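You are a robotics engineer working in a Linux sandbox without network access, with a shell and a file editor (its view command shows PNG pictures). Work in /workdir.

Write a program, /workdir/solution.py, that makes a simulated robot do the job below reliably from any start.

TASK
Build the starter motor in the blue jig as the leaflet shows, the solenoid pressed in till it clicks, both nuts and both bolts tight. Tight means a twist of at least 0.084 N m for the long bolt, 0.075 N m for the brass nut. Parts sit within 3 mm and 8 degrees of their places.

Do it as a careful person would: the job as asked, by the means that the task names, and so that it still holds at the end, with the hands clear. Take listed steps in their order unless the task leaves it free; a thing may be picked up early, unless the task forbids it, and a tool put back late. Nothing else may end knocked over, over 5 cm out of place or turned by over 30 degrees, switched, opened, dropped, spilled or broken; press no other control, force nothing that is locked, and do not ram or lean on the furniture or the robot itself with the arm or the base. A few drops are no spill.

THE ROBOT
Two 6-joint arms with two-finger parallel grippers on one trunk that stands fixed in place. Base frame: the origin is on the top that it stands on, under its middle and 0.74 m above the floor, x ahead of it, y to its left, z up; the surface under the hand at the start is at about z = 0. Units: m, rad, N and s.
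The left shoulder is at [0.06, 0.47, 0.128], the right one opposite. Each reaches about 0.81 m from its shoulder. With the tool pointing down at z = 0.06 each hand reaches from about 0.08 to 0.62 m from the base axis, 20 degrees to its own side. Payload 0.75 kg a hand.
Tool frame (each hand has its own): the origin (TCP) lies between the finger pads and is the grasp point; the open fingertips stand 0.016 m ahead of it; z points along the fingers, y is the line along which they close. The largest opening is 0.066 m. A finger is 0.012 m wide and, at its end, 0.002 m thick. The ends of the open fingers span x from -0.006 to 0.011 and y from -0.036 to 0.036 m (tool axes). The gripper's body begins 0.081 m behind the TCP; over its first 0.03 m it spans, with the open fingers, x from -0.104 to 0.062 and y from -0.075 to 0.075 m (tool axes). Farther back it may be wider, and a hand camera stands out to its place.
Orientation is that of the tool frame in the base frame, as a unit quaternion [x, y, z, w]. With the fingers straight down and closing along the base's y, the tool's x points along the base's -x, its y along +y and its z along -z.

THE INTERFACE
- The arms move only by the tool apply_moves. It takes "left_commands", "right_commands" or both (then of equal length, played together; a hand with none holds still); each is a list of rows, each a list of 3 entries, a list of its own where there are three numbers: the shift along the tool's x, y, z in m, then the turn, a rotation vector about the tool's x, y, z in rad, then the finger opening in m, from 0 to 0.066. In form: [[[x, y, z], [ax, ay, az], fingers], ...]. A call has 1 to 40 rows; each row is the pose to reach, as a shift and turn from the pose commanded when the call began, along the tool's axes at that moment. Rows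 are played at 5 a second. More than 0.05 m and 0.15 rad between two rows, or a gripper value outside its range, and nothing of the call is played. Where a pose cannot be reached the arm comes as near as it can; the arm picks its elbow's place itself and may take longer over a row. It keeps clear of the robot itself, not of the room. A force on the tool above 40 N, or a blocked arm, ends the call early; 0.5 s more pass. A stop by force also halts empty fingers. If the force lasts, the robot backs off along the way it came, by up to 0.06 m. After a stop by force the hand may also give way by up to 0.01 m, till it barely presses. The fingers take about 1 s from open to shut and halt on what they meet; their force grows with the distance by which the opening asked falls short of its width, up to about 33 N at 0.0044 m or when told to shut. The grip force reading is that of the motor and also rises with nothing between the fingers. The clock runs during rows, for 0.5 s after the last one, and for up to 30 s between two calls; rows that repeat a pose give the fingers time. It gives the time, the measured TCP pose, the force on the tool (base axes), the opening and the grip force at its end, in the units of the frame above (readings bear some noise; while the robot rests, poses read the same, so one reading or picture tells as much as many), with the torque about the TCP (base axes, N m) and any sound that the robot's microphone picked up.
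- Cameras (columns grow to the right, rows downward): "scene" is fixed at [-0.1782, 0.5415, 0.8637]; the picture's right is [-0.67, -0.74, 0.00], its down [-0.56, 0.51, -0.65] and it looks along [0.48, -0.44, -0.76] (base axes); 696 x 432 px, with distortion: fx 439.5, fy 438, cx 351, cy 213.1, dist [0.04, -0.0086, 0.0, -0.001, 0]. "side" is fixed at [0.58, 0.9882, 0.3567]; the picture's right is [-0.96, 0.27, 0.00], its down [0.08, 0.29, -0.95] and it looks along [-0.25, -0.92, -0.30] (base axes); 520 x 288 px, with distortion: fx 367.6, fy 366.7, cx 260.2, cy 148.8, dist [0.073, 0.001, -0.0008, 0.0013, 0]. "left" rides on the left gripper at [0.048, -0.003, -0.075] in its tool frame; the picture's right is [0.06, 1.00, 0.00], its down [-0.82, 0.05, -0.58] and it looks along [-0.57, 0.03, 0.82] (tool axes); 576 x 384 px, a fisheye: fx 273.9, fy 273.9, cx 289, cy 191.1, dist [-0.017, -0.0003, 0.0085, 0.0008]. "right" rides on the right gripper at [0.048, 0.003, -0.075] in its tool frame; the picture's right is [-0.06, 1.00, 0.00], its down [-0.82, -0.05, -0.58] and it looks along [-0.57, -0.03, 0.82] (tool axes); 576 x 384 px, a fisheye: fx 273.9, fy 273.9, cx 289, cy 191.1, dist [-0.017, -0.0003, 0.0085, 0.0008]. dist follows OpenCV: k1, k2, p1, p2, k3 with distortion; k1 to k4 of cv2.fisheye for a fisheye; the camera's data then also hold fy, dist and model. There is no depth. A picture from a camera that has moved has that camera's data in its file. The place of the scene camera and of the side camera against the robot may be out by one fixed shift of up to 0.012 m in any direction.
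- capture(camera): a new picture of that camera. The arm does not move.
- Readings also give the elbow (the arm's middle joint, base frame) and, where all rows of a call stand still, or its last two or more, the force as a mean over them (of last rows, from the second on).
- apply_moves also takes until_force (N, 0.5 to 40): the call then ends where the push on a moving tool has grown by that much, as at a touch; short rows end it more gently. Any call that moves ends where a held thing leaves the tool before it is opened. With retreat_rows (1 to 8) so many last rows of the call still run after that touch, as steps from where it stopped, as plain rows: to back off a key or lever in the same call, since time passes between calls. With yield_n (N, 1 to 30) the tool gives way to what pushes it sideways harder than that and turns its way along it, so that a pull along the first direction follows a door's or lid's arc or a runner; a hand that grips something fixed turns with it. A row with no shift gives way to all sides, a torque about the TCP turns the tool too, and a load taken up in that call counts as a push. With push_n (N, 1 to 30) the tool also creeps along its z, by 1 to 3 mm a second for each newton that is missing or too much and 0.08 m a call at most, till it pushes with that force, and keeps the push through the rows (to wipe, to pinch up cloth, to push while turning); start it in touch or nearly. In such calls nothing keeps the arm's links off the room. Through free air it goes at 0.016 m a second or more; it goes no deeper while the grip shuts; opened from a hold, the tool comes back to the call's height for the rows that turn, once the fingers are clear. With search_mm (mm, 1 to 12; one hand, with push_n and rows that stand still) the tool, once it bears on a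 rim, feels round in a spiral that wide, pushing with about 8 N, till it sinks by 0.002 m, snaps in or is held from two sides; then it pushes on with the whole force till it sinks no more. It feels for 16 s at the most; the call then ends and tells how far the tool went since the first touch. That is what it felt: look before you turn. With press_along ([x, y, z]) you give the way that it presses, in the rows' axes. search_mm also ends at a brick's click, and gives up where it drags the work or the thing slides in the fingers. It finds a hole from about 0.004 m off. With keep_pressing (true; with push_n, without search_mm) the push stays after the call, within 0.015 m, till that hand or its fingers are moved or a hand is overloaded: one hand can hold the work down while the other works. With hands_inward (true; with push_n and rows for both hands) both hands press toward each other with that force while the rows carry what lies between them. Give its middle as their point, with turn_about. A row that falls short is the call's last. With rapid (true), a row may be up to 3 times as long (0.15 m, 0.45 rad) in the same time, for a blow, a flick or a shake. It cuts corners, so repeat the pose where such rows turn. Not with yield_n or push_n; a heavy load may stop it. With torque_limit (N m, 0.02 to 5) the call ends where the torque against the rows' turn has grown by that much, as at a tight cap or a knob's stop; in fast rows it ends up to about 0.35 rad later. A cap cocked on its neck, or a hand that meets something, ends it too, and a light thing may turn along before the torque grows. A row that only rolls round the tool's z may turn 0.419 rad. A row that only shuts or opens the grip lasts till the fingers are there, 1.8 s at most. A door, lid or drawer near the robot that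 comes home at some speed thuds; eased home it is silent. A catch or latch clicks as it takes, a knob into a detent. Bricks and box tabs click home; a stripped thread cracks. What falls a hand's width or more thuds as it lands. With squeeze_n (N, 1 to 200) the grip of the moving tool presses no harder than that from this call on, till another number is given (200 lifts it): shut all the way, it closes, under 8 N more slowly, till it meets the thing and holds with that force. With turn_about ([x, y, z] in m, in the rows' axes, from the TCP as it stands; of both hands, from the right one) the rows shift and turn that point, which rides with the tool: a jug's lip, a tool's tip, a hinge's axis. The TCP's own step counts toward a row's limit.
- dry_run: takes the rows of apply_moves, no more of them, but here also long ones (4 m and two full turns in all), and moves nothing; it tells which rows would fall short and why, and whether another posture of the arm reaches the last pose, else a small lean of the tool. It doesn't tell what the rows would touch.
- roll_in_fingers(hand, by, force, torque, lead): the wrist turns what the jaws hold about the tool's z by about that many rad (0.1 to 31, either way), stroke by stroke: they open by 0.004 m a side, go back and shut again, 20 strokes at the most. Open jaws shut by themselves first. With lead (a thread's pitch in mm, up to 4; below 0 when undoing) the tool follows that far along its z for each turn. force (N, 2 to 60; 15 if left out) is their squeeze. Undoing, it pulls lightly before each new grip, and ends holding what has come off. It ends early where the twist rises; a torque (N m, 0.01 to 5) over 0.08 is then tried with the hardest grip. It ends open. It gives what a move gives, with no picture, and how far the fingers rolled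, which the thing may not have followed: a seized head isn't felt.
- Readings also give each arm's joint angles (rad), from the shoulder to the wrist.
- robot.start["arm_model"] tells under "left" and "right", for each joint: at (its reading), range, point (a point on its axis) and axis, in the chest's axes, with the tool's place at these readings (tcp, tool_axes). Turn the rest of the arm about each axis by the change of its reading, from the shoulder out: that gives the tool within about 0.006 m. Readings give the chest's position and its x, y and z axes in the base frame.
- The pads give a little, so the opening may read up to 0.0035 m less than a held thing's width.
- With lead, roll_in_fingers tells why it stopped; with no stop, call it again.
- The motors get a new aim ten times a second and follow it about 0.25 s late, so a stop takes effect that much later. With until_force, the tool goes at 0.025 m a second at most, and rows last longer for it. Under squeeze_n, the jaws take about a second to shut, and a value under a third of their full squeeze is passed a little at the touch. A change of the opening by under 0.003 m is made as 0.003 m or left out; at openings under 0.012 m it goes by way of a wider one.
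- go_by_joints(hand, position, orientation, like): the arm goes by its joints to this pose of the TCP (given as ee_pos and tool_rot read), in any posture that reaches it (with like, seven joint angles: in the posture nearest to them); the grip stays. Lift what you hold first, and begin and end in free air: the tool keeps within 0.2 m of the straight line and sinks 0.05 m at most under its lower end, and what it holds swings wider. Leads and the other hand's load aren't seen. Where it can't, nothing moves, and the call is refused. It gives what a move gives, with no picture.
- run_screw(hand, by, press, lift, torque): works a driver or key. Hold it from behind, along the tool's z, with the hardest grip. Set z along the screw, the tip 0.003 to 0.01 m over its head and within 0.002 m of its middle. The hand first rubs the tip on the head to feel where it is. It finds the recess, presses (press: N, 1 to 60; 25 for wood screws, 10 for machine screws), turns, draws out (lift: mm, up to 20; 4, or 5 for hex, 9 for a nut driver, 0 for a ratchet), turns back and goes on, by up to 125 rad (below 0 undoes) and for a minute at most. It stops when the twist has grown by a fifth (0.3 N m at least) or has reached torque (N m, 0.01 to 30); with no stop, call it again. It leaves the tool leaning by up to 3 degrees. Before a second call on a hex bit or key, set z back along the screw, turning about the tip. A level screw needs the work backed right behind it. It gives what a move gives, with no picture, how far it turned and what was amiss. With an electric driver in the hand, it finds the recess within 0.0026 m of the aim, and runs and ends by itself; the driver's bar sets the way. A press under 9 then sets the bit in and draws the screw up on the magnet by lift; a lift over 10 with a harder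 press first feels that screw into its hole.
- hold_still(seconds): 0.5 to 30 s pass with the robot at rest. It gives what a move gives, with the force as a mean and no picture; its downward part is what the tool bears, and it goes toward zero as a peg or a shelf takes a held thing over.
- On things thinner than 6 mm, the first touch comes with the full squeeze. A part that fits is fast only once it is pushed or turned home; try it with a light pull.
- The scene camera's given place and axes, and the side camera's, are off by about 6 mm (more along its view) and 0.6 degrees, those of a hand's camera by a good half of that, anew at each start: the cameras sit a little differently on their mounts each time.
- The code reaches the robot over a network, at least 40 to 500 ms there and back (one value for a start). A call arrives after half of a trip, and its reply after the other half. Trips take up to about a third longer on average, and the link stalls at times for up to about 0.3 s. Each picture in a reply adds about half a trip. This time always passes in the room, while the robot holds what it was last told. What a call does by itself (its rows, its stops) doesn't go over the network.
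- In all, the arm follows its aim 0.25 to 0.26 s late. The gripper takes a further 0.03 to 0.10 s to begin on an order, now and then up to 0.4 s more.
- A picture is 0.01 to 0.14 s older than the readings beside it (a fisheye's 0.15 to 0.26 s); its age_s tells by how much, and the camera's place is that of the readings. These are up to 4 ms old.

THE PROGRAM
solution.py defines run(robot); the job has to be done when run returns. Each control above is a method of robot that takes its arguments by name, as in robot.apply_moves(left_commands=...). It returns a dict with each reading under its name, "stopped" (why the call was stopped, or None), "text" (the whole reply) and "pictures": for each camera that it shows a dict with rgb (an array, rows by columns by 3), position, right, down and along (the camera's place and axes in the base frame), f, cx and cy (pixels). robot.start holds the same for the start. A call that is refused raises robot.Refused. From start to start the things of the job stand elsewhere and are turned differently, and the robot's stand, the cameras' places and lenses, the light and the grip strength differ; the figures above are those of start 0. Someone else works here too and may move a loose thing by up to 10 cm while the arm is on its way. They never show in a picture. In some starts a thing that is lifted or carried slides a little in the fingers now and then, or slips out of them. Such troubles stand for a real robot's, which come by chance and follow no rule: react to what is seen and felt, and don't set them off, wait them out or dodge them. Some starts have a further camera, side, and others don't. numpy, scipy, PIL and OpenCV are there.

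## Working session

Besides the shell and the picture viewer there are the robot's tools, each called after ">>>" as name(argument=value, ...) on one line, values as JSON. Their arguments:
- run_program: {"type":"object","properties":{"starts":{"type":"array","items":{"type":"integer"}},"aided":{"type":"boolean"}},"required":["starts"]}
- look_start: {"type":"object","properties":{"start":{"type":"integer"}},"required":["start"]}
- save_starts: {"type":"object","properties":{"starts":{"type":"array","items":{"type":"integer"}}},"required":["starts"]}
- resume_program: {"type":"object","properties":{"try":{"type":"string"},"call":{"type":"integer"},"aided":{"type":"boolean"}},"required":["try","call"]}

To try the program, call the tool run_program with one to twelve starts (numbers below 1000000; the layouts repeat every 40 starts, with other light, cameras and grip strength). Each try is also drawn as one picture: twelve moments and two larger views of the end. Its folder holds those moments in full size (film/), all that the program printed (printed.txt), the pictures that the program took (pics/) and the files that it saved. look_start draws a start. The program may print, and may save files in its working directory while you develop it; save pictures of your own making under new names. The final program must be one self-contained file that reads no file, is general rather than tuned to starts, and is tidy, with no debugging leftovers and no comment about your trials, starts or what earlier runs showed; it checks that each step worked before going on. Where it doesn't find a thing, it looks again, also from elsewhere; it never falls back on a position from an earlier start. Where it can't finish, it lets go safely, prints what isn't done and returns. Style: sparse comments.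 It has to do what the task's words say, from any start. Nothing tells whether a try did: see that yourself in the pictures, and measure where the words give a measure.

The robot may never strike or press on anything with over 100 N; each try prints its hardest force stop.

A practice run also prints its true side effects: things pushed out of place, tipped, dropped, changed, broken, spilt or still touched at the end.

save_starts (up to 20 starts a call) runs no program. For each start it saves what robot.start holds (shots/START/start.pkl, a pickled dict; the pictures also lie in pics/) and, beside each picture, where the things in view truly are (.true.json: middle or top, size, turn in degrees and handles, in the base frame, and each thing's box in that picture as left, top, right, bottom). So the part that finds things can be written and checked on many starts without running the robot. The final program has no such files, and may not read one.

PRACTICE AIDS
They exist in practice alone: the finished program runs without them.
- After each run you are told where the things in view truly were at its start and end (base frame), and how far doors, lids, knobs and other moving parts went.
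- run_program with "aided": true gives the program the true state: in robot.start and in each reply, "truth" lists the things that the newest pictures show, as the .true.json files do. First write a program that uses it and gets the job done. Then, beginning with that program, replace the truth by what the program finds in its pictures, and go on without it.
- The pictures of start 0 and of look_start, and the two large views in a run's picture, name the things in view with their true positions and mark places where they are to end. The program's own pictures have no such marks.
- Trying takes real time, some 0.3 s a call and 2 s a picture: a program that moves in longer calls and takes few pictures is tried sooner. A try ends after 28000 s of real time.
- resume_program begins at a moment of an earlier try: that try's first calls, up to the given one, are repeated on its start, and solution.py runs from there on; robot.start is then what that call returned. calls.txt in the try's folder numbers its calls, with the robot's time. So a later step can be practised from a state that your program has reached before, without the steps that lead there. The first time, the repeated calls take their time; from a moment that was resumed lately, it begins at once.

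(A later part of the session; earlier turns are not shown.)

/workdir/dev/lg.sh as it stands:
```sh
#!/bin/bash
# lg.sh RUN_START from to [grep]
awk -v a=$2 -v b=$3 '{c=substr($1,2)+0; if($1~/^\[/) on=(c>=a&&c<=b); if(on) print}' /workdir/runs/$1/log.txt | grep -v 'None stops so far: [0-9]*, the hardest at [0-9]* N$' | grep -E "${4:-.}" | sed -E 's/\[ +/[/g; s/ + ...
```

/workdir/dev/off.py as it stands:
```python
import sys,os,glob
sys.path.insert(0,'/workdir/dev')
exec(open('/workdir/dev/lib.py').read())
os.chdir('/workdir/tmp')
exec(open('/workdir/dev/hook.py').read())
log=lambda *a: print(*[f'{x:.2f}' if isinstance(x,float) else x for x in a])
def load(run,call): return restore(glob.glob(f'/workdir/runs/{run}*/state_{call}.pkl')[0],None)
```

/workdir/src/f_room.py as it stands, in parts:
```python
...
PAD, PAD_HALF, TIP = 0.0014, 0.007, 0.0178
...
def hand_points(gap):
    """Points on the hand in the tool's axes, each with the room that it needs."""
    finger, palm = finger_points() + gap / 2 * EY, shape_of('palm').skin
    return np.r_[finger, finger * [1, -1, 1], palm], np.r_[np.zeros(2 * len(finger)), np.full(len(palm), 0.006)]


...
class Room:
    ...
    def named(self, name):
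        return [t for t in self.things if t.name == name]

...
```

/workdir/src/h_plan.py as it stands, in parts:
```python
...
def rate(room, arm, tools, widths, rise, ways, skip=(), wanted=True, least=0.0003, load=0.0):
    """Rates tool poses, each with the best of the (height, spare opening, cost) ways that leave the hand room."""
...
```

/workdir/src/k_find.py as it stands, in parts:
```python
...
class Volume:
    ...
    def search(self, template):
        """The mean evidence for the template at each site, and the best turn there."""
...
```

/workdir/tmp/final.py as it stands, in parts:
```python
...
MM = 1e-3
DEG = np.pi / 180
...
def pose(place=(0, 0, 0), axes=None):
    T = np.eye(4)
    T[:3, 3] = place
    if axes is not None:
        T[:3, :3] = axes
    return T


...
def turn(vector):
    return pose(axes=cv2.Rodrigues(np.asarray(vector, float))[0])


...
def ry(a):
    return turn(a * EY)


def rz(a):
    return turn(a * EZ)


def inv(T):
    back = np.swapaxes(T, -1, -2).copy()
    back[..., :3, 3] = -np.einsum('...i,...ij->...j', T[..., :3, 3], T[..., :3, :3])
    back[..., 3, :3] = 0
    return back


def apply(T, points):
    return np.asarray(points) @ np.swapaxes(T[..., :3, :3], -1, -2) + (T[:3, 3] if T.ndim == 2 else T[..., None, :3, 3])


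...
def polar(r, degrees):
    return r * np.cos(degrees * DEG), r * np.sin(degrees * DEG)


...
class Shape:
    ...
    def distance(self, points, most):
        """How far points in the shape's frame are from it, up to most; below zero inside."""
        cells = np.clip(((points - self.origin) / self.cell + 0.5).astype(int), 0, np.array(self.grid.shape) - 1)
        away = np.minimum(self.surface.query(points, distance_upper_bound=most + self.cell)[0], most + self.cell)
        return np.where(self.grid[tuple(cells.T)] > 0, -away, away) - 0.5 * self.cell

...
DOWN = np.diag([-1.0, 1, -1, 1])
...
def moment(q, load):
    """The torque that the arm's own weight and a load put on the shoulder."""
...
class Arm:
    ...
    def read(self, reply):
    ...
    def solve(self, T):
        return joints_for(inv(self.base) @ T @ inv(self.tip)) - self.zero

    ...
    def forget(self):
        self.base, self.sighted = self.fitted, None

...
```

```bash
cd /workdir; for d in runs/06[0-6]*; do awk -v d=${d:5} '/CHECKPOINT click/{on=1; printf "%s ", d; next} /CHECKPOINT/{if(on){print "| end",$1}; on=0} on&&/ hold /{s=$0; sub(/.*hold/,"hold",s); printf "%s ", s} on&&/ push /{s=$0; sub(/.*push/,"",s); last=s; lc=$1} on&&/TRUTH/{s=$0; sub(/.*TRUTH/,"",s); printf "%s %s y=%s", lc, last, substr(s,28,7)}' $d/log.txt; done | sed -E 's/\[ +/[/g; s/ +/ /g' | cut -c1-190
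```

```text
062_start182 hold [-1.3 -7.7 24. ] [1.3 -1. -0.7 -3.9 -0.2 3.4] [684 20 [-1. 0. 24.5] [-0.7 0.1 -1.2 0. ] y=-0.045,| end [688
062_start185 hold [-0.7 -9.3 24.1] [0.7 -0.8 -0.4 -4.3 -0.1 3.5] [857 20 [0.3 3.2 25.6] [-0.3 -0.2 -0.8 0. ] y=-0.045,| end [861
062_start186 hold [1.7 -11. 22.5] [0.5 -1.2 -0.1 -3.5 -0.1 3.7] [641 20 [0.9 2.1 26.3] [-0. -0.5 -1.2 0. ] y=-0.045,| end [645
062_start189 hold [0.5 -8.1 23. ] [2.1 0.4 -1.7 -3.8 -0.4 3.6] [628 20 [-2.6 -1.7 21.1] [-0.6 -0.2 -1.4 0. ] y=-0.094,| end [632
062_start190 hold [0.9 -9.2 25.5] [2. -0.6 -0.9 -4.1 -0. 3.4] [656 20 [-0.7 1.1 25.8] [-1.2 -1. -0.9 0. ] y=-0.045,| end [660
062_start191 hold [3.1 -11.9 23.3] [1.1 -1.1 -0.5 -4.1 -0.1 3.5] [719 20 [1.2 1.6 25.8] [0.2 0.1 -0.8 0. ] y=-0.045,| end [723
062_start192 hold [1.4 -7.4 22.7] [1.4 -0.4 -0.7 -3.7 -0.2 3.2] [906 20 [-1.8 -2.8 21.7] [-0.2 0. -1. 0. ] y=-0.045,| end [910
062_start193 hold [1.5 -9. 26.3] [0.6 -1.1 -0.1 -3.6 0.4 3.1] [1646 32 [1.4 3.6 5.1] [-0.9 -9.7 -3.3 0. ] y=0.055, | end [1652
062_start194 hold [3.7 -11.5 24.1] [1.5 -1.3 -0.8 -4. -0.3 3.5] [709 20 [1.9 3.2 28.3] [-0.4 0.2 -1. 0. ] y=-0.045,| end [713
064_start185 hold [1.4 -9.3 25.2] [0.3 -1.1 0.3 -3.9 -0.4 3.4] [825 20 [1.4 3.9 26.2] [-0.6 0.1 -1.3 0. ] y=-0.045,| end [829
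064_start194 hold [1.7 -10.6 24.4] [1.1 -0.8 -1.1 -4.1 -0.2 3.4] [764 20 [-2.6 -3.2 19.4] [-0.4 0.1 -1.4 0. ] y=-0.044,| end [768
064_start195 hold [0.7 -9.4 22.6] [0.8 -0.2 -1.1 -3.8 -0.5 3.8] [784 20 [-1. -1.7 23.1] [-0.8 -0.8 -1.3 0. ] y=-0.095,| end [788
064_start196 hold [-0.1 -8.6 20. ] [1.1 -0.9 -0.5 -3.8 -0.5 3.8] [651 20 [0. 1.1 26.7] [-1.2 -1.1 -0.9 0. ] y=-0.095,| end [655
064_start198 hold [2.5 -7.5 15.5] [0.4 0.6 -1. -1.4 -0.2 2.6] [714 20 [2.3 4.1 27.1] [-0.5 -0.5 -1.3 0. ] y=-0.045,| end [718
064_start199 hold [1. -5.6 16.5] [0.5 -0.5 -0.2 -1.2 -0.4 2.6] [741 20 [0.3 -0.7 25.3] [-0.5 -0.2 -1.3 0. ] y=-0.094,| end [745
064_start203 hold [2. -9.2 24.6] [1.1 -0.6 -0.8 -4. -0.6 3.3] [710 20 [1.7 1.8 24.3] [0. 0.1 -1.1 0. ] y=-0.095,| end [714
064_start215 hold [2. -9.9 22.6] [1.3 0.1 -1.2 -4.1 -0.1 3.3] [682 20 [-1.8 -1.5 22.5] [-0. -0.2 -0.9 0. ] y=-0.045,| end [686
064_start220 hold [1.7 -8.6 24.6] [1.6 -0.3 -1. -4.1 -0.3 3.1] [1421 20 [-2.2 -3.3 20.5] [-0.3 -0.4 -1.1 0. ] y=-0.045,| end [1425
066_start1001 hold [-2.3 -8.9 24.6] [1. -1.2 -0. -4. -0.1 3.2] hold [1.1 -9.9 24.8] [0.4 -0.9 -0.2 -4. -0.3 3.3] [772 20 [0. -0.3 24.5] [-0.9 -0.4 -1.1 0. ] y=-0.045,| end [776
066_start1004 hold [0.4 -10.9 22.9] [0.3 -0.7 -0.1 -3.3 0.4 2.9] [737 28 [-0.6 0.6 -0.1] [0.3 -2.1 -1.1 0. ] y=-0.013,| end [747
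066_start1007 hold [0.8 -7.8 24.2] [1.2 0.8 -1.3 -4. -0.2 3.2] [832 20 [2.3 3.7 26.6] [-0.1 0.4 -1.4 0. ] y=-0.045,| end [836
066_start1009 hold [-1.8 -5.8 25.4] [1.5 0.7 -1.7 -4.3 0.1 4. ] [665 20 [2.6 3.5 22.3] [0.1 0.8 -1.7 0. ] y=-0.045,| end [669
066_start1011 hold [-0.5 -3. 19.6] [1. 1.5 -2.1 -2.5 -0.4 3.4] [710 20 [2. 2.3 23.2] [-0.3 -0.1 -0.8 0. ] y=-0.095,| end [714
066_start1014 hold [0.4 -8.7 24.6] [0.4 -1.2 -0. -4.3 -0.5 3.5] [703 20 [2.5 3.7 27.6] [-0.4 -0.7 -1. 0. ] y=-0.044,| end [707
066_start1023 hold [0.3 -7. 26.2] [1.3 0.2 -1.2 -3.8 0.5 3. ] [717 32 [1.1 2.4 1.9] [-1.5 -7.5 -2.5 0. ] y=0.056, | end [722
066_start1024 hold [-0.1 -9.8 24.3] [0.9 -1.3 -0.3 -4.2 -0.7 3.2] [866 20 [-0.2 -0.1 23.4] [-0.6 -0.9 -0.9 0. ] y=-0.094,| end [870awk: fatal: cannot open file `runs/063_start193/log.txt' for reading: No such file or directory
```

View /workdir/tmp/o.png

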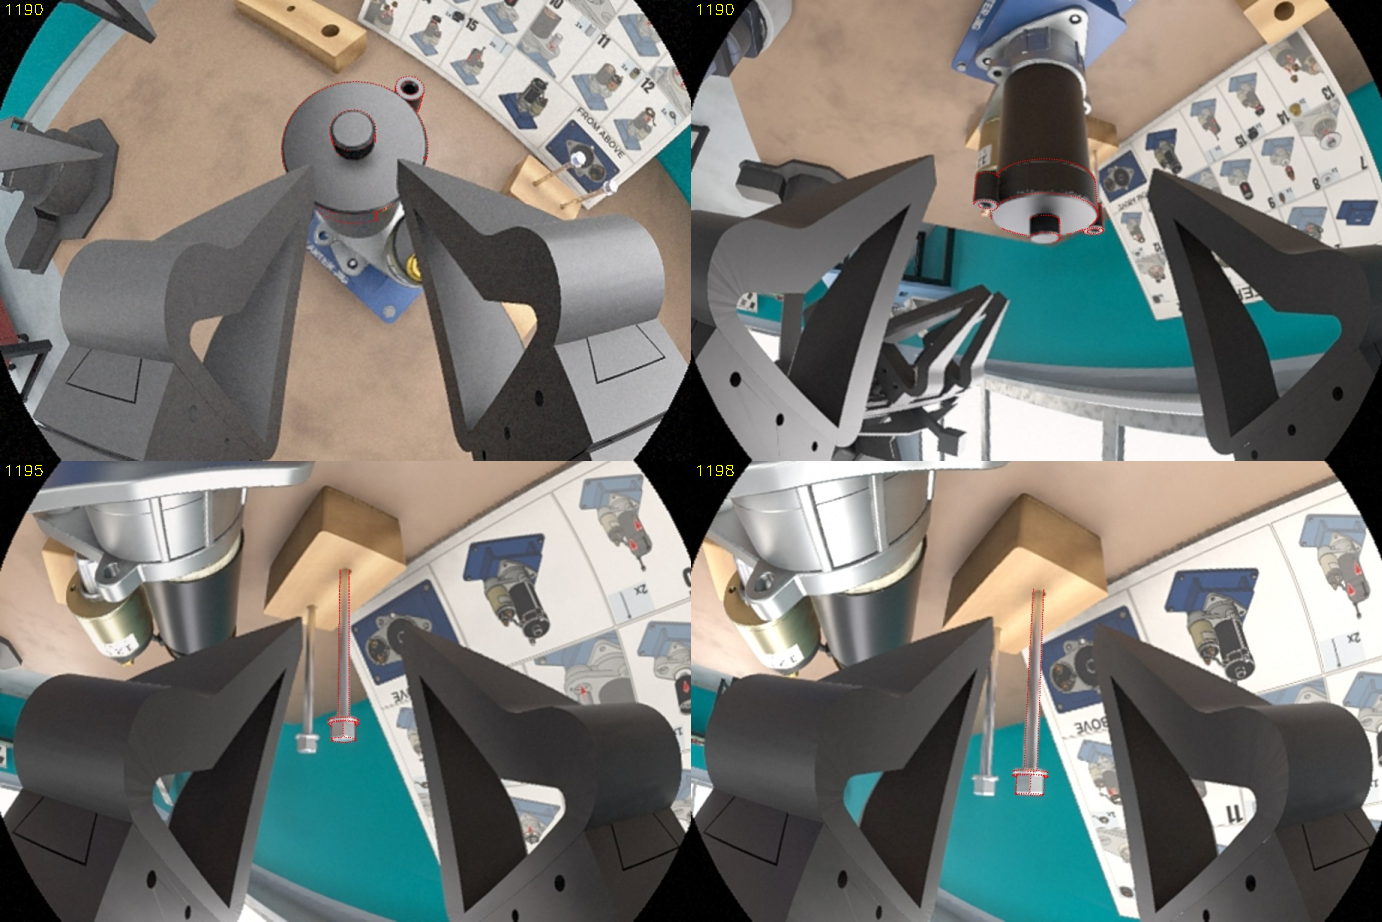

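```bash
cd /workdir; cat > tmp/t2.py <<'EOF'
import sys; sys.argv=['x']
exec(open('/workdir/dev/off.py').read())
np.set_printoptions(precision=2)
import re
for run in ('066_start1004','066_start1023','066_start1009','066_start1024'):
    call=int(re.search(r'CHECKPOINT click solenoid rss \d+ (\d+)',open(f'/workdir/runs/{run}/log.txt').read()).group(1))
    job=load(run,call); room=job.room; L,R=room.arms; sol=room.named('solenoid')[0]; nose=room.named('nose')[0]; level=pose(axes=nose.T[:3,:3])
    def choose(arm,spot,turns,costs,slants):
        ends = apply(turns, [(PAD - PAD_HALF, 0, TIP), (PAD + PAD_HALF, 0, TIP)])
        share = 0.5 + 0.5 * np.tanh((ends[:, 0, 2:] - ends[:, 1, 2:]) / 0.001)
        tools = turns.copy(); tools[:, :3, 3] = spot - ends[:, 0] - share * (ends[:, 1] - ends[:, 0]); arm.forget()
        score = rate(room, arm, tools, np.zeros(len(tools)), 0.02, [(0.004, 0, 0)])[0] - costs
        for k in np.argsort(-score)[:4]:
            T=tools[k]; q=arm.solve(T); hp=apply(T,hand_points(0)[0])
            print(run[-4:],arm.name,slants[k],round(score[k],2),'z',T[:3,2],'y',T[:3,1],'q',q,{t.name:round(t.shape.distance(apply(inv(t.T),hp),0.05).min()/MM,1) for t in room.things if t.seated and not t.covered}, 'moment',moment(q,0).round(1))
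    slants = [(a, t, r) for a in range(-30, 31, 15) for t in (35, 45, 55) for r in (90, 270)]
    turns = np.array([level @ rz(a * DEG) @ ry(-t * DEG) @ rz(r * DEG) @ DOWN for a, t, r in slants])
    choose(L,apply(nose.T, (-0.0425, 0, 0.0192)),turns,0,slants)
    slants = [(a, t, r) for t in (0, 10, 20, 30) for a in range(0, 360 if t else 1, 30) for r in range(0, 360, 90)]
    turns = np.array([level @ turn(t * DEG * np.r_[polar(1, a), 0]) @ rz(r * DEG) @ DOWN for a, t, r in slants])
    choose(R,apply(sol.T, (-0.003, 0, 0.0758)),turns,np.array(slants)[:, 1] / 50,slants)
EOF
python3 tmp/t2.py; grep -n "def make_nose" -A16 src/c_models.py;  grep -n "def make_solenoid" -A14 src/c_models.py; grep -n "def make_jig" -A8 src/c_models.py; grep -h "push \|hold \|poise" runs/062_start193/log.txt runs/066_start1001/log.txt| cut -c1-150; grep -B12 -A3 "force on the tool" runs/066_start1001/log.txt | cut -c1-200
```

```text
1004 left (-30, 45, 90) -0.48 z [-0.36 -0.61 -0.71] y [ 0.36  0.61 -0.71] q [-0.61  0.38  1.81 -0.86  1.08  0.32] {'nose': np.float64(-2.1), 'armature': np.float64(30.6), 'barrel': np.float64(19.8), 'solenoid': np.float64(50.4)} moment 6.3
1004 left (-15, 45, 90) -0.48 z [-0.19 -0.68 -0.71] y [ 0.19  0.68 -0.71] q [-0.63  0.28  1.98 -0.98  0.86  0.24] {'nose': np.float64(-2.0), 'armature': np.float64(36.4), 'barrel': np.float64(24.5), 'solenoid': np.float64(50.4)} moment 5.8
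1004 left (0, 45, 90) -0.48 z [-0.01 -0.71 -0.71] y [ 0.01  0.71 -0.71] q [-0.68  0.18  2.12 -1.13  0.62  0.15] {'nose': np.float64(-2.0), 'armature': np.float64(36.1), 'barrel': np.float64(24.7), 'solenoid': np.float64(50.4)} moment 5.3
1004 left (-30, 55, 90) -0.56 z [-0.42 -0.7  -0.57] y [ 0.29  0.49 -0.82] q [-0.55  0.43  1.83 -1.03  1.16  0.5 ] {'nose': np.float64(-2.4), 'armature': np.float64(49.8), 'barrel': np.float64(27.8), 'solenoid': np.float64(50.4)} moment 6.4
1004 right (90, 20, 180) -0.48 z [ 0.    0.34 -0.94] y [-1.    0.01  0.  ] q [ 0.98  0.48  1.02  0.24  1.37 -0.63] {'nose': np.float64(50.5), 'armature': np.float64(27.0), 'barrel': np.float64(14.9), 'solenoid': np.float64(0.2)} moment 7.6
1004 right (90, 20, 0) -0.59 z [ 0.    0.34 -0.94] y [ 1.   -0.01 -0.  ] q [0.97 0.46 1.05 0.24 1.35 2.5 ] {'nose': np.float64(50.5), 'armature': np.float64(27.0), 'barrel': np.float64(14.9), 'solenoid': np.float64(0.2)} moment 7.5
1004 right (90, 30, 0) -0.77 z [ 0.    0.5  -0.87] y [ 1.   -0.01 -0.  ] q [0.93 0.35 1.28 0.38 1.11 2.39] {'nose': np.float64(50.5), 'armature': np.float64(28.6), 'barrel': np.float64(15.9), 'solenoid': np.float64(0.2)} moment 7.1
1004 right (90, 30, 180) -0.8 z [ 0.    0.5  -0.87] y [-1.    0.01  0.  ] q [ 0.94  0.36  1.25  0.38  1.12 -0.74] {'nose': np.float64(50.5), 'armature': np.float64(28.6), 'barrel': np.float64(15.9), 'solenoid': np.float64(0.2)} moment 7.1
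1023 left (-30, 45, 270) -0.48 z [-0.36 -0.61 -0.71] y [-0.35 -0.61  0.71] q [-0.58  0.37  1.82 -0.9   1.12 -2.68] {'nose': np.float64(-2.0), 'armature': np.float64(33.8), 'barrel': np.float64(20.7), 'solenoid': np.float64(50.4)} moment 6.2
1023 left (-30, 45, 90) -0.48 z [-0.36 -0.61 -0.71] y [ 0.35  0.61 -0.71] q [-0.58  0.38  1.79 -0.9   1.13  0.46] {'nose': np.float64(-2.0), 'armature': np.float64(31.4), 'barrel': np.float64(20.4), 'solenoid': np.float64(50.4)} moment 6.3
1023 left (-15, 45, 90) -0.48 z [-0.19 -0.68 -0.71] y [ 0.18  0.68 -0.71] q [-0.6   0.28  1.96 -1.02  0.91  0.37] {'nose': np.float64(-2.0), 'armature': np.float64(36.6), 'barrel': np.float64(24.5), 'solenoid': np.float64(50.4)} moment 5.8
1023 left (0, 45, 90) -0.48 z [-0.   -0.71 -0.71] y [ 0.    0.71 -0.71] q [-0.65  0.19  2.11 -1.16  0.68  0.28] {'nose': np.float64(-2.0), 'armature': np.float64(36.6), 'barrel': np.float64(24.9), 'solenoid': np.float64(50.4)} moment 5.3
1023 right (90, 20, 180) -0.48 z [-0.    0.34 -0.94] y [-1.  0.  0.] q [ 1.    0.51  0.98  0.18  1.39 -0.56] {'nose': np.float64(50.5), 'armature': np.float64(26.0), 'barrel': np.float64(14.7), 'solenoid': np.float64(0.2)} moment 7.7
1023 right (90, 20, 0) -0.59 z [-0.    0.34 -0.94] y [ 1. -0. -0.] q [1.   0.48 1.03 0.18 1.36 2.57] {'nose': np.float64(50.5), 'armature': np.float64(26.0), 'barrel': np.float64(14.7), 'solenoid': np.float64(0.2)} moment 7.6
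1023 right (90, 30, 0) -0.75 z [-0.    0.5  -0.87] y [ 1. -0. -0.] q [0.96 0.36 1.26 0.32 1.12 2.45] {'nose': np.float64(50.5), 'armature': np.float64(27.7), 'barrel': np.float64(15.7), 'solenoid': np.float64(0.2)} moment 7.1
1023 right (90, 30, 180) -0.79 z [-0.    0.5  -0.87] y [-1.  0.  0.] q [ 0.96  0.38  1.22  0.31  1.14 -0.67] {'nose': np.float64(50.5), 'armature': np.float64(27.7), 'barrel': np.float64(15.7), 'solenoid': np.float64(0.2)} moment 7.2
1009 left (-30, 45, 90) -0.48 z [-0.37 -0.61 -0.71] y [ 0.36  0.61 -0.71] q [-0.79  0.57  1.47 -0.82  1.09  0.18] {'nose': np.float64(-2.1), 'armature': np.float64(31.2), 'barrel': np.float64(19.2), 'solenoid': np.float64(50.4)} moment 7.5
1009 left (0, 45, 90) -0.48 z [-0.01 -0.71 -0.71] y [ 0.01  0.71 -0.71] q [-0.88  0.37  1.8  -0.96  0.58 -0.08] {'nose': np.float64(-2.0), 'armature': np.float64(36.5), 'barrel': np.float64(25.3), 'solenoid': np.float64(50.4)} moment 6.6
1009 left (-15, 45, 90) -0.48 z [-0.2  -0.68 -0.71] y [ 0.19  0.68 -0.71] q [-0.82  0.46  1.66 -0.9   0.84  0.07] {'nose': np.float64(-2.0), 'armature': np.float64(36.5), 'barrel': np.float64(24.2), 'solenoid': np.float64(50.4)} moment 7.0
1009 left (0, 55, 90) -0.56 z [-0.02 -0.82 -0.58] y [ 0.    0.58 -0.82] q [-0.84  0.38  1.91 -1.42  0.61  0.39] {'nose': np.float64(-2.3), 'armature': np.float64(50.4), 'barrel': np.float64(32.3), 'solenoid': np.float64(50.4)} moment 6.5
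1009 right (0, 0, 180) -0.12 z [-0.  0. -1.] y [-1.    0.02  0.  ] q [ 0.91  0.35  1.19  0.12  1.61 -0.65] {'nose': np.float64(50.5), 'armature': np.float64(29.7), 'barrel': np.float64(16.7), 'solenoid': np.float64(0.2)} moment 6.8
1009 right (0, 0, 0) -0.13 z [-0.  0. -1.] y [ 1.   -0.02 -0.  ] q [0.91 0.33 1.22 0.12 1.6  2.49] {'nose': np.float64(50.5), 'armature': np.float64(31.8), 'barrel': np.float64(18.6), 'solenoid': np.float64(0.2)} moment 6.6
1009 right (90, 10, 0) -0.25 z [-0.    0.18 -0.98] y [ 1.   -0.02 -0.  ] q [0.87 0.24 1.36 0.23 1.41 2.43] {'nose': np.float64(50.5), 'armature': np.float64(25.7), 'barrel': np.float64(14.8), 'solenoid': np.float64(0.2)} moment 6.3
1009 right (90, 10, 180) -0.34 z [-0.    0.18 -0.98] y [-1.    0.02  0.  ] q [ 0.87  0.25  1.33  0.23  1.42 -0.7 ] {'nose': np.float64(50.5), 'armature': np.float64(25.7), 'barrel': np.float64(14.8), 'solenoid': np.float64(0.2)} moment 6.4
1024 left (-30, 45, 90) -0.48 z [-0.36 -0.61 -0.71] y [ 0.35  0.61 -0.71] q [-0.84  0.68  1.27 -0.81  1.11  0.03] {'nose': np.float64(-2.0), 'armature': np.float64(30.6), 'barrel': np.float64(19.2), 'solenoid': np.float64(50.4)} moment 8.2
1024 left (0, 45, 90) -0.48 z [-0.01 -0.71 -0.71] y [-0.    0.71 -0.71] q [-0.93  0.48  1.63 -0.87  0.58 -0.27] {'nose': np.float64(-2.0), 'armature': np.float64(35.4), 'barrel': np.float64(24.4), 'solenoid': np.float64(50.4)} moment 7.3
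1024 left (-15, 45, 90) -0.48 z [-0.19 -0.68 -0.71] y [ 0.18  0.68 -0.71] q [-0.88  0.57  1.48 -0.86  0.84 -0.09] {'nose': np.float64(-2.1), 'armature': np.float64(35.7), 'barrel': np.float64(24.0), 'solenoid': np.float64(50.4)} moment 7.7
1024 left (0, 55, 90) -0.56 z [-0.01 -0.82 -0.58] y [-0.    0.58 -0.82] q [-0.9   0.48  1.75 -1.37  0.56  0.23] {'nose': np.float64(-2.3), 'armature': np.float64(50.4), 'barrel': np.float64(31.9), 'solenoid': np.float64(50.4)} moment 7.1
1024 right (0, 0, 180) -0.13 z [-0.01  0.   -1.  ] y [-1.    0.    0.01] q [ 0.86  0.24  1.36  0.05  1.57 -0.64] {'nose': np.float64(50.5), 'armature': np.float64(29.4), 'barrel': np.float64(16.2), 'solenoid': np.float64(0.3)} moment 6.1
1024 right (0, 0, 0) -0.13 z [-0.01  0.   -1.  ] y [ 1.   -0.   -0.01] q [0.86 0.22 1.39 0.05 1.57 2.49] {'nose': np.float64(50.5), 'armature': np.float64(31.5), 'barrel': np.float64(18.1), 'solenoid': np.float64(0.3)} moment 6.0
1024 right (90, 10, 0) -0.26 z [-0.01  0.18 -0.98] y [ 1.   -0.   -0.01] q [0.81 0.14 1.51 0.17 1.4  2.42] {'nose': np.float64(50.5), 'armature': np.float64(25.4), 'barrel': np.float64(14.5), 'solenoid': np.float64(0.2)} moment 5.7
1024 right (90, 10, 180) -0.34 z [-0.01  0.18 -0.98] y [-1.    0.    0.01] q [ 0.82  0.16  1.48  0.17  1.41 -0.71] {'nose': np.float64(50.5), 'armature': np.float64(25.4), 'barrel': np.float64(14.5), 'solenoid': np.float64(0.2)} moment 5.8
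39:def make_nose():
40-    return Shape([
41-        tube(STEEL, 24.7, 0, 12), plate(STEEL, [(0, 0, 39.9), *[(x, y, 11.2) for x, y in PINS]], 12, 19.3),
42-        tube(STEEL, 35.1, 19.3, 56.2), plate(STEEL, [(0, 0, 36.8), (*SIDE_BORE, 29)], 56.2, 66.5),
43-        *[plate(STEEL, [(x, y, 7.8), (x, y * 0.75, 10.9)], 56.2, 66.5) for x, y in EARS],
44-        tube(STEEL, 23.6, 40.1, 56.2, at=SIDE_BORE), tube(STEEL, 1.8, 66.5, 70.8, at=(84.9, 0)),
45-        Turned(CUT, [(0, 0), (16.7, 0), (16.7, 31.5), (22, 31.5), (26.8, 29.8), (26.8, 53.5), (30.5, 53.5),
46-                     (30.5, 66.5), (0, 66.5)]),
47-        tube(CUT, 15.2, 57.6, 66.5, at=SIDE_BORE), tube(CUT, 11.8, 41.2, 57.6, at=SIDE_BORE),
48-        *[tube(CUT, 4.9, 12, 19.3, at=at) for at in PINS], *[tube(CUT, 3.5, 56.2, 66.5, at=at) for at in EARS]])
49-
50-
51-def make_pinion():
52-    return Shape([
53-        tube(DARK, 11.3, 0, 24.8), tube(DARK, 7.8, 24.8, 32.1),
54-        Turned(OLIVE, [(0, 32.1), (15.8, 32.1), (19.6, 35.2), (19.6, 55.8), (18.1, 58.3), (0, 58.3)]),
55-        tube(STEEL, 12.9, 58.3, 76),
98:def make_solenoid():
99-    return Shape([
100-        tube(STEEL, 14.4, 0, 6.3, 11.5),
101-        Turned(GOLD, [(0, 6.3), (26.4 - 1, 6.3), (26.4, 6.3 + 1), (26.4, 62.6), (24.8, 64.8), (0, 64.8)]),
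102-        Turned(DARK, [(0, 64.8), (24.8, 64.8), (24.8, 74.1), (23.4, 75.8), (0, 75.8)]),
103-        *[tube(DARK, 7.7, 75.8, 79.4, at=at) for at in STUDS],
104-        *[Turned(COPPER, [(0, 79.4), (3.9, 79.4), (3.9, 96), (2.7, 97.7), (0, 97.7)], at) for at in STUDS],
105-        block(BRASS, 12.8, 12.8 + 1, -3, 3, 75.8, 84.7), tube(CUT, 2.3, 6.3, 11, at=(21.1, 0))], 1.5, 0.7,
106-        paint=prism(WHITE, [polar(r, a) for r in (24, 40) for a in (-135, -45)], 41, 61.5))
107-
108-
109-def make_brushes():
110-    holders = ((OLIVE, 45), (DARK, 135), (OLIVE, 225), (DARK, 315))
111-    pigtail = [(21.8, -0.5, 11.9), (21.6, 9.3, 14.8), (13.8, 21.6, 3.7)]
112-    return Shape([
30:def make_jig():
31-    return Shape([
32-        block(BLUE, -94.8, 105, -65.9, 60, 0, 7.8, rounded=7.9),
33-        block(BLUE, -65.5, 59.9, -49.4, -40.1, 7.8, 46.3), block(BLUE, -65.5, 59.9, 34.4, 43.7, 7.8, 46.3),
34-        block(BLUE, -69.7, 63.9, -55.9, 48.1, 46.3, 53.7, rounded=6), tube(CUT, 28.3, 46.3, 53.7),
35-        *[Turned(STEEL, [(0, 53.7), (4, 53.7), (4, 59.6), (2.4, 62.4), (0, 62.4)], at) for at in PINS],
36-        *[tube(STEEL, 6.8, 7.8, 9, at=(x, y)) for x in (-83, 93.2) for y in (-54.1, 48.1)]], 3, 1.5)
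37-
38-
[1621 2158s] poise -0.48 [-0.3 -2.3 -2.4  0.2 -0.2  0.3]
[1623 2162s]   hold [ 1.5 -9.  26.3] [ 0.6 -1.1 -0.1 -3.6  0.4  3.1]
[1640 2185s] poise -0.50 [-0.2  0.4 -1.   0.   0.1  0. ]
[1642 2188s]   push 14 [ 1.1  6.5 18.8] [-0.1 -2.9 -0.5  0. ]
[1643 2191s]   push 20 [-1.   5.5 26.4] [-0.4 -3.1 -0.2  0. ]
[1644 2193s]   push 24 [-1.9  5.1 29.1] [-0.5 -3.3 -0.3  0. ]
[1645 2195s]   push 28 [-0.2 -0.7  0.2] [-1.5 -3.  -0.1  0. ]
[1646 2197s]   push 32 [1.4 3.6 5.1] [-0.9 -9.7 -3.3  0. ]
[721 1115s] poise -0.48 [ 0.1 -1.6 -2.2  0.1  0.   0. ]
[723 1118s]   hold [-2.3 -8.9 24.6] [ 1.  -1.2 -0.  -4.  -0.1  3.2]
[733 1137s] poise -0.15 [ 3.3 -5.2 -3.9  1.9  1.  -0.1]
[757 1181s] poise -0.48 [-0.5 -1.9 -1.9 -0.3  0.2 -0.1]
[759 1185s]   hold [ 1.1 -9.9 24.8] [ 0.4 -0.9 -0.2 -4.  -0.3  3.3]
[769 1197s] poise -0.14 [ 0.5  0.3 -2.7 -0.1  0.1 -0. ]
[771 1201s]   push 14 [-1.1 -0.1 16.3] [ 0.2 -0.4 -0.2  0. ]
[772 1203s]   push 20 [ 0.  -0.3 24.5] [-0.9 -0.4 -1.1  0. ]
[1225 1976s]   lower 10.51 [-0.7 -0.5  0.1] [4.9 8.3 3.2] 8.80
[1226 1978s]   lower 0.00 [-0.3 -0.9 -0.3] [0.5 2.2 3.7] 8.80
[1231 1989s]   study r[ 0.2 -0.3  2.8] 0.57 l[ 0.8  0.  -0.6] 0.49 l[ 0.2 -0.3  0.4] 0.55 motor [-0.3 -0.4] [-0.2  0.8 -1. ]
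[1231 1989s]   head 0.40 0.40 [ 0.4  0.2 -0.2]
[1231 1989s]   ear [-1.1 -0.5]
[1231 1989s]   thread 3.00 4.00 -0.49 1.12
[1231 1989s]   thread -0.45 5.25 -0.87 1.73
[1231 1989s]   ear [-0.5 -0.5]
[1231 1989s]   thread -0.45 4.25 -0.59 1.07
[1231 1989s]   thread 0.05 5.25 -0.82 1.70
[1231 1989s] over bolt [-2.8  0.2 -0.8 -0.1  1.4  0. ] 0.46 0.40 0.38 [('est-true', array([ 0.1, -0.7,  1.9]), 1, 1.8)] head [ 0.4  0.5 18.4]
[1231 1989s]   gate [-2.6  0.7 -3.7] [ 0.3  1.8 -0.5]
[1232 1992s]   reply apply_moves stopped in row 3 (right hand): the force on the tool passed its limit at 40 N (the readings are from after the stop); the commanded pose is now the measured one 
[1239 2001s]   study r[-1.4 -0.4 -1.7] 0.58 l[-0.1  0.3  0.1] 0.56 l[-0.6  0.4 -0.8] 0.48 motor [-0.1  0.5] [0.3 0.2 1.4]
[1239 2001s]   head 0.38 0.41 [-1.8  0.2  1.2]
[1239 2001s]   ear [-0.3 -0.6]
```

```bash
cd /workdir; for d in runs/06[246]*; do awk -v d=${d:5} '/CHECKPOINT place (barrel|solenoid|armature|nose)/{on=1; printf "%s %s ", d, $5; c=substr($1,2); next} /CHECKPOINT/{if(on){print "| calls",substr($1,2)-c}; on=0} on&&/\] plan /{s=$0; sub(/.*plan/,"",s); gsub(/np.int64/,"",s); sub(/\[[ 0-9.]*\]$/,"",s); printf "%s ", s} on&&/\] insert /{printf "ins %s ", $4} on&&/TROUBLE/{printf "T "}  on&&/route True/{s=$0; sub(/.*\] \[/,"[",s); sub(/\] .*/,"]",s); printf "%s ", s}' $d/log.txt; done | sed -E 's/\[ +/[/g; s/ +/ /g' | grep "barrel" | cut -c1-230; W=200 dev/lg.sh 066_start1004 488 567 | grep -v study | head -60
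```

```text
062_start182 armature left [(21), (5)] True -0.60 -0.60 ins -0.00 [-1.1 0.4 1. 0.1 1.2 0. ] 062_start182 barrel right [(5), (19)] True -1.46 -0.60 ins -0.83 [1. 0.2 0.9 0.3 1.5 2.7] | calls 71
062_start185 armature right [(3), (5)] True -0.80 -0.60 ins -0.00 [1.1 0.2 1.3 -0.1 1.1 0.2] 062_start185 barrel right [(7), (19)] True -1.21 -0.60 T right [(11), (19)] True -1.35 -0.60 ins -1.54 [0.8 0.5 0.5 0.5 1.9 2. ] | calls 
062_start186 armature left [(0), (28)] True -1.14 -1.10 ins -0.01 062_start186 barrel right [(5), (19)] True -1.33 -0.60 ins -0.79 [1.1 0.2 1.1 0.2 1.5 2.6] | calls 74
062_start189 armature left [(19), (5)] True -0.71 -0.60 ins -0.10 [-1.2 0.5 0.8 0. 1.3 -0. ] 062_start189 barrel right [(6), (17)] True -1.11 -0.20 ins -1.76 [0.9 0.3 0.8 0.2 2.1 1.6] | calls 54
062_start190 armature left [(22), (5)] True -0.60 -0.60 ins -0.00 [-1.1 0.4 1. 0.1 1.3 -0.1] 062_start190 barrel right [(15), (12)] True -1.31 -0.80 ins -0.81 | calls 63
062_start191 armature left [(7), (11)] True -0.63 -0.60 T left [(23), (29)] True -2.09 -1.30 ins -0.00 062_start191 barrel right [(7), (19)] True -1.28 -0.60 ins -0.69 [1. 0.3 0.8 0.2 1.6 2.6] | calls 63
062_start192 armature left [(11), (20)] True -1.72 -1.50 ins -0.03 062_start192 barrel right [(3), (2)] True -1.28 -0.60 ins -0.75 [1.2 0.3 0.8 -0.2 1.6 0.4] | calls 53
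062_start193 armature left [(8), (9)] True -0.36 -0.20 ins -0.00 [-0.9 0.3 1. -0.1 1.7 -2.7] T ins -0.00 [-0.9 0.2 1.2 -0.1 1.5 -2.6] T left [(8), (28)] True -1.14 -1.10 ins -0.00 062_start193 barrel right [(9), (1)] True -2.14 -0
062_start194 armature left [(0), (28)] True -1.20 -1.10 ins -0.05 062_start194 barrel right [(11), (7)] True -1.17 -0.40 ins -0.87 [1. 0.4 0.6 -0.1 1.8 -2.6] | calls 55
064_start185 armature right [(3), (5)] True -0.79 -0.60 T right [(14), (11)] True -0.87 -0.60 ins -0.00 [1.1 0.2 1.2 -0.3 1.3 -2.4] 064_start185 barrel right [(9), (19)] True -1.08 -0.60 T right [(13), (19)] True -1.24 -0.60 ins -
064_start194 armature left [(0), (28)] True -1.19 -1.10 ins -0.06 064_start194 barrel right [(17), (8)] True -1.28 -0.60 ins -0.92 [0.9 0.4 0.8 0.3 1.6 2.6] | calls 67
064_start195 armature left [(18), (5)] True -0.69 -0.60 ins -0.09 [-1.2 0.5 0.8 -0.1 1.3 0.1] 064_start195 barrel right [(14), (6)] True -1.11 -0.20 ins -0.89 [1. 0.2 0.9 -0.1 1.9 -2.7] | calls 52
064_start196 armature left [(20), (5)] True -0.74 -0.60 ins -0.14 [-1.2 0.5 0.8 0. 1.3 0. ] 064_start196 barrel right [(15), (15)] True -1.07 -0.20 ins -0.87 [1. 0.3 0.8 -0.1 1.9 0.1] | calls 52
064_start198 armature left [(23), (33)] True -6.81 -2.30 ins -0.03 064_start198 barrel right [(6), (18)] True -1.20 -0.40 ins -0.85 [1. 0.4 0.6 0.2 1.8 2.6] | calls 59
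064_start199 armature left [(22), (4)] True -0.92 -0.80 ins -0.13 [-1.1 0.5 0.9 -0. 1.1 0.1] 064_start199 barrel right [(3), (18)] True -1.26 -0.40 ins -1.16 [0.8 0.3 0.8 0.4 1.9 1.9] | calls 52
064_start203 armature left [(21), (4)] True -0.92 -0.80 ins -0.10 [-1.1 0.4 1. -0. 1. 0.1] 064_start203 barrel right [(2), (1)] True -2.98 -0.80 ins -0.56 [1.1 0. 1.3 -0.3 1.2 0.4] | calls 63
064_start215 armature left [(7), (11)] True -0.60 -0.60 ins -0.00 [-1. 0.4 1. -0.2 1.3 -2.5] 064_start215 barrel right [(9), (8)] True -1.32 -0.60 ins -0.85 [1.1 0.3 0.8 -0.4 1.7 -2.5] | calls 58
064_start220 armature left [(21), (5)] True -0.60 -0.60 ins -0.00 [-1.1 0.4 1. 0.1 1.3 -0.2] 064_start220 barrel right [(10), (8)] True -1.35 -0.60 ins -0.96 [1.1 0.4 0.8 -0.4 1.7 -2.3] | calls 58
066_start1001 armature left [(6), (11)] True -0.60 -0.60 ins -0.00 [-1. 0.4 1. -0.3 1.3 -2.6] 066_start1001 barrel right [(6), (19)] True -1.21 -0.60 ins -0.88 [1. 0.3 0.9 0.3 1.6 2.5] | calls 70
066_start1002 armature left [(6), (8)] True -0.05 -0.00 ins -0.00 [-1. 0.5 0.8 0. 1.8 -2.6] 066_start1002 barrel right [(16), (12)] True -2.19 -0.80 ins -2.13 [1.2 0.6 0.5 -0.2 1.4 0.4] T ins -inf [1.4 0.3 1.7 -0.3 0.6 0.6] [1.4 0
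066_start1004 armature left [(6), (8)] True -0.01 -0.00 ins -0.01 [-1. 0.5 0.8 0.1 1.9 -2.7] 066_start1004 barrel right [(9), (12)] True -2.08 -0.80 ins -inf ins -inf [1.4 0.1 1.9 -0.6 0.7 1.1] left [(2), (7)] True -1.22 -0.40 ins
066_start1007 armature left [(0), (29)] True -1.36 -1.30 ins -0.02 066_start1007 barrel right [(11), (7)] True -1.23 -0.40 ins -0.86 [1.1 0.4 0.7 -0.2 1.7 -2.7] | calls 50
066_start1009 armature left [(19), (5)] True -0.60 -0.60 ins -0.00 [-1.1 0.4 1. 0. 1.2 0.1] 066_start1009 barrel right [(5), (18)] True -1.22 -0.40 ins -0.99 [1. 0.4 0.7 0.2 1.8 2.7] | calls 52
066_start1011 armature left [(20), (5)] True -0.68 -0.60 ins -0.09 [-1.2 0.5 0.8 -0. 1.3 -0. ] 066_start1011 barrel right [(5), (4)] True -1.08 -0.20 ins -0.88 [1.1 0.2 0.9 0.2 1.9 -0.6] | calls 55
066_start1014 armature left [(6), (11)] True -0.60 -0.60 ins -0.00 [-1. 0.4 1. -0.3 1.3 -2.5] 066_start1014 barrel right [(5), (19)] True -1.22 -0.60 ins -0.69 [1. 0.2 0.9 0.2 1.5 2.7] | calls 59
066_start1023 armature left [(11), (9)] True -0.30 -0.20 ins -0.00 [-1. 0.4 1. 0.1 1.7 2.3] 066_start1023 barrel right [(7), (0)] True -2.27 -1.00 ins -1.91 | calls 84
066_start1024 armature left [(18), (4)] True -0.95 -0.80 ins -0.14 [-1.1 0.5 1. 0. 1. 0. ] 066_start1024 barrel right [(11), (18)] True -1.21 -0.40 ins -0.94 [0.9 0.2 0.9 0.3 1.8 2.3] | calls 59
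[488 796s] inspect armature [0.4 0.7 0.4 0.2 0.1 -0.7] 0.62 0.62
[488 796s] TRUTH [('nose casting', [0.324, 0.055, 0.079], -90.0, 0), ('armature', [0.325, 0.07, 0.167], -117.0, 0)]
[488 796s] CHECKPOINT place barrel rss 363 488 real 996 wait 672 cpu 141
[488 796s] plan right [np.int64(9), np.int64(12)] True -2.08 -0.80 [0. 20.]
[491 808s] locate barrel [0.1 0.4 0.1] [0. 0.3 1.6] tool [0.3 -0.1 0.4 -0. -0. 0. ] 0.71
[494 811s] locate barrel [-0.1 0.1 0.1] [0. -0. 0.2] tool [-0. -0. 0.2 0. -0. -0. ] 0.72
[496 814s] at grasp [0. -0.6 -0.5 -0. 0.2 0.1] [0.3 -0.2 2.8]
[497 816s] gap 4.10 2.50 25.20 [-0.5 0.2 0.5 -0.1 -0.3 -0. ]
[499 818s] held barrel [0.8 -5.5 -1.5 -3.7 -1.2 1.6] 0.73 0.72 -0.01 
[499 818s] insert -inf [0. 0.]
[499 818s] insert -inf [0. 0.]
[499 818s] rest -2.75 [179.9 0.1 -0. 0. 0. 90. ] -0.05 1
[499 818s] route True 21 tilt 0.00 [1.7 -0.1 2.3 -0.4 1.6 2.6] [1.4 0.1 1.9 -0.6 0.7 1.1] 0.13
[502 828s] held barrel [0.4 -0.1 -0.3 -0. -0.2 -0.1] 0.64 0.63 -0.01 
[505 832s] lower 5.96 [-0.2 0.5 0.9] [0.6 1. -1.9] 3.70
[506 834s] lower 0.00 [-1. 0.1 1.3] [0.3 -2.2 -0.2] 3.70
[507 836s] pressed [0.1 1.5 1.2] [-2.1 -3.2 6. ] 3.70
[511 840s] locate barrel [-0.2 -1. 0.2] [0.4 0. 3.6] tool [0.3 0.2 1. 0.1 0.1 -0. ] 0.70
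[511 840s] plan left [np.int64(2), np.int64(7)] True -1.22 -0.40 [0. 20.]
[516 859s] locate barrel [-0.3 -0.4 0.3] [-0. 0.2 0. ] tool [-0.5 -0.1 1.2 0. -0. 0. ] 0.48
[519 862s] locate barrel [0. -0.1 0.1] [0.1 -0.1 -0. ] tool [-0.1 -0. 0.1 -0. -0. -0. ] 0.49
[523 868s] at grasp [0.3 0.6 -0.3 0. -0. -0.2] [-0.1 -3.8 -0.4]
[524 869s] gap 3.10 2.50 24.70 [0.5 -0.5 -0. -0.1 -0.1 -0.4]
[526 871s] held barrel [-1.4 -1. -1.6 -0.2 0.1 -0.3] 0.68 0.67 -0.00 
[526 871s] insert -0.76 [0. 6.]
[528 878s] route True 31 tilt 0.00 [-1.5 0.3 1.6 0.3 1. 2.4] [-1.1 0.3 0.8 0.2 1.7 2.7] 0.77
[532 884s] held barrel [-0.3 0.4 -0.1 0.2 0.2 -0.1] 0.68 0.68 0.00 
[532 884s] over barrel [-0.4 0.4 -0.2 0.3 0.3 -0.2] 0.68 0.89 [('est-true', array([1.7, -0.3, 2.9]), 2, 1.3)]
[532 884s] gate [-1.1 0.6 14.8] [0.5 1.2 0.1]
[538 892s] held barrel [0.1 0.1 -0. 0. -0.2 -0.5] 0.68 0.66 -0.02 
[538 892s] over barrel [0.6 0.7 -0.1 0.6 -0.5 -0.1] 0.65 0.63 [('est-true', array([0.9, 0.4, 1.9]), 0, 0.9)]
[538 892s] gate [0.8 0.4 -3.3] [0.8 -0.4 -0. ]
[542 898s] lower 86.42 [0.3 -1.4 -0.6] [4.6 -11.9 0.3] 3.10
[543 900s] lower 75.10 [0.5 -1.5 -0.7] [5.3 -10.2 0.4] 3.10
[544 901s] lower 63.75 [-0.1 -0.5 -0.4] [5.6 -10.8 -0.4] 3.10
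[545 903s] lower 52.78 [-0. -1.2 -0.2] [3.7 -9.6 -1.6] 3.10
[546 904s] lower 42.06 [1.2 -0.4 0.2] [4. -9.9 -0.5] 3.10
[547 906s] lower 31.70 [0.1 -0.9 1. ] [4.6 -10.2 -1.2] 3.10
[548 908s] lower 21.83 [0.7 -0.2 0.1] [5.2 -10.5 -1.9] 3.10
[549 909s] lower 10.97 [0. -1.1 1.9] [2.4 -8.2 -2.8] 3.10
[550 911s] lower 6.45 [0.8 -0.9 0.9] [4. -9.5 -2.9] 3.10
[551 912s] lower 0.00 [0.8 -0.7 1.2] [3.7 -8.8 -2.6] 3.10
[554 914s] held barrel [-0.7 -0.4 -0. -0.4 0.5 -0.1] 0.67 0.67 0.00 
[554 914s] over barrel [-0.1 0.1 -0.2 0.1 0.1 0.2] 0.63 0.69 [('est-true', array([0.7, 1. , 0.3]), 1, 0.5)]
[554 914s] gate [-0.5 -0.9 0.1] [-0.1 0.5 0.2]
[559 922s] lower 17.84 [0.5 -0.4 1.8] [-0.5 0.6 -3.9] 3.10
[560 923s] lower 9.80 [-0. -0.1 1. ] [-0.1 -2.9 0.1] 3.10
[561 925s] lower 0.00 [-0.1 1. 0.1] [-2.3 3.9 -6.6] 3.10
[562 926s] pressed [0.5 -0.2 -0.4] [-0.8 -1.4 4.2] 3.10
[562 926s] down [-0.3 -0.5 -0.4 -0.1 0. 0.2]
[567 931s] inspect barrel [0.3 0.8 -0.1 0.5 -0.4 -0.2] 0.56 0.59
[567 931s] TRUTH [('nose casting', [0.324, 0.055, 0.079], -90.0, 0), ('magnet barrel', [0.325, 0.069, 0.155], -174.0, 0)]
[567 931s] CHECKPOINT place plunger rss 363 567 real 1134 wait 783 cpu 155
[567 931s] plan right [np.int64(5), np.int64(7)] True -0.20 -0.20 [0. 20.]
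```

```bash
cd /workdir; cat > tmp/t3.py <<'EOF'
import sys; sys.argv=['x']
exec(open('/workdir/dev/off.py').read())
import re
W={'barrel':5.7,'solenoid':6,'armature':4,'nose':3}
for d in sorted(glob.glob('/workdir/runs/06[246]*')):
    cur=None; out=[]
    for l in open(d+'/log.txt'):
        if m:=re.search(r'CHECKPOINT (\w+) (\w+)',l): cur=m.group(2) if m.group(1)=='place' else None
        if cur in W and 'route True' in l:
            a,b=[np.array(x.split(),float) for x in re.findall(r'\[([-0-9. ]+)\]',l)[-2:]]
            out.append(f'{cur[:3]} {moment(a,W[cur]):.1f}>{moment(b,W[cur]):.1f}')
        if cur in W and ('draw in' in l or 'blocked' in l or 'passed its limit' in l): out.append('**'+('draw' if 'draw' in l else 'blk' if 'blocked' in l else 'F')+'**')
    print(d[-13:],' '.join(out))
EOF
python3 tmp/t3.py; grep -h -B3 -A3 "draw in" runs/0[56]*/log.txt | cut -c1-200 | head -40
```

```text
/062_start182 nos 6.7>10.0 arm 5.6>9.7 bar 9.8>8.7
/062_start185 nos 6.1>10.0 arm 9.6>8.4 bar 3.5>9.8
/062_start186 nos 6.7>9.6 bar 9.4>8.8
/062_start189 nos 5.7>10.2 arm 5.9>10.1 bar 7.0>8.3
/062_start190 nos 5.0>9.9 arm 3.5>9.5
/062_start191 nos 6.7>9.9 bar 5.8>9.3
/062_start192 nos 8.3>10.0 bar 7.2>9.3 sol 11.8>4.8 **F** sol 11.4>4.8 sol 5.3>9.7
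/062_start193 nos 6.7>9.4 arm 9.5>8.3 arm 8.0>7.9 bar 8.9>10.9 bar 10.9>10.0 bar 7.6>10.9
/062_start194 nos 5.3>9.7 bar 7.8>9.5
/064_start185 nos 6.1>9.9 arm 9.5>8.2 bar 3.6>9.5
/064_start194 nos 5.3>9.7 bar 8.9>10.0
/064_start195 nos 5.7>10.0 arm 1.6>10.1 bar 3.1>8.0
/064_start196 nos 6.6>10.1 arm 7.9>10.1 bar 5.9>8.7
/064_start198 nos 7.0>10.0 **F** **F** **draw** bar 3.0>9.5
/064_start199 nos 5.9>10.2 arm 4.2>10.4 bar 9.1>8.7
/064_start203 nos 7.4>10.3 arm 2.1>9.9 bar 11.0>7.8
/064_start215 nos 6.5>10.0 arm 4.3>9.5 bar 3.4>9.0
/064_start220 nos 5.4>9.9 arm 9.0>9.5 bar 3.0>9.8
066_start1001 nos 4.5>9.9 arm 1.5>9.5 bar 7.9>9.3
066_start1002 nos 5.5>9.4 arm 6.7>9.4 bar 3.0>11.5 bar 11.4>9.6 **F** bar 10.9>9.6 **F** sol 7.3>10.2 sol 6.3>10.2 sol 6.3>10.2 sol 6.3>10.2 sol 6.3>10.3 sol 6.3>10.3 sol 8.3>10.3 sol 6.3>10.2 sol 6.3>10.3 **F**
066_start1004 nos 5.5>9.4 arm 3.1>9.2 bar 4.0>8.0 bar 9.2>9.1
066_start1007 nos 5.5>10.0 bar 7.4>9.8
066_start1009 nos 8.8>10.0 arm 2.9>9.7 bar 7.5>9.6
066_start1011 nos 6.9>10.2 arm 2.1>10.1 bar 6.5>8.0
066_start1014 nos 5.7>9.9 arm 2.6>9.5 bar 4.6>8.7 sol 5.8>9.7
066_start1023 nos 6.1>9.6 arm 9.7>8.9
066_start1024 nos 7.2>10.3 arm 2.2>10.4 bar 3.4>8.2 sol 4.2>8.5
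[504 794s] at grasp [-0.1 -0.2 -0.4  0.1 -0.1 -0.2] [ -4.7 -10.4  -1.4]
[507 797s] gap 27.40 27.80 31.60 [-2.2  0.1  0.2 -0.  -0.1 -0.4]
[509 799s] held armature [ 0.5 -1.8 -0.2 -1.  -0.1 -0.3] 0.50 0.50 0.00 
[509 799s] draw in 11.00 0.10
[510 805s] drawn True [ 1.2  0.4  0.7  0.3  2.1 -0.9] 9.00
[511 805s] held armature [-0.3  1.7 -0.2  0.9  0.1  0.6] 0.48 0.48 0.01 
[511 805s] insert -0.00 [0. 6.]
--
[511 786s]   reply apply_moves stopped in row 4 (left hand): the force on the tool passed its limit at 40 N (the readings are from after the stop); the commanded pose is now the measured one 
[511 786s] route False 49 tilt 91.71 [-0.3  0.9  0.8 -0.1  1.4  2.7] [-1.4  0.4  1.7  2.   1.1  0.9] 0.24
[512 788s]   reply apply_moves stopped in row 8 (left hand): the force on the tool passed its limit at 40 N (the readings are from after the stop); the commanded pose is now the measured one 
[512 788s] draw in 10.98 0.25
[513 794s] route False 43 tilt 89.92 [-0.4  0.5  0.6  0.3  2.1  2.4] [-1.4  0.4  1.7  2.   1.1  0.9] 0.16
[517 807s] held armature [ 0.2  0.5 -0.1  0.6  0.3 -0. ] 0.51 0.51 0.00 
[517 807s]   study l[ 0.1 -0.5  0.5] 0.64 r[ 0.4 -0.9  0.9] 0.55 motor [ 0.1 -0. ]
```

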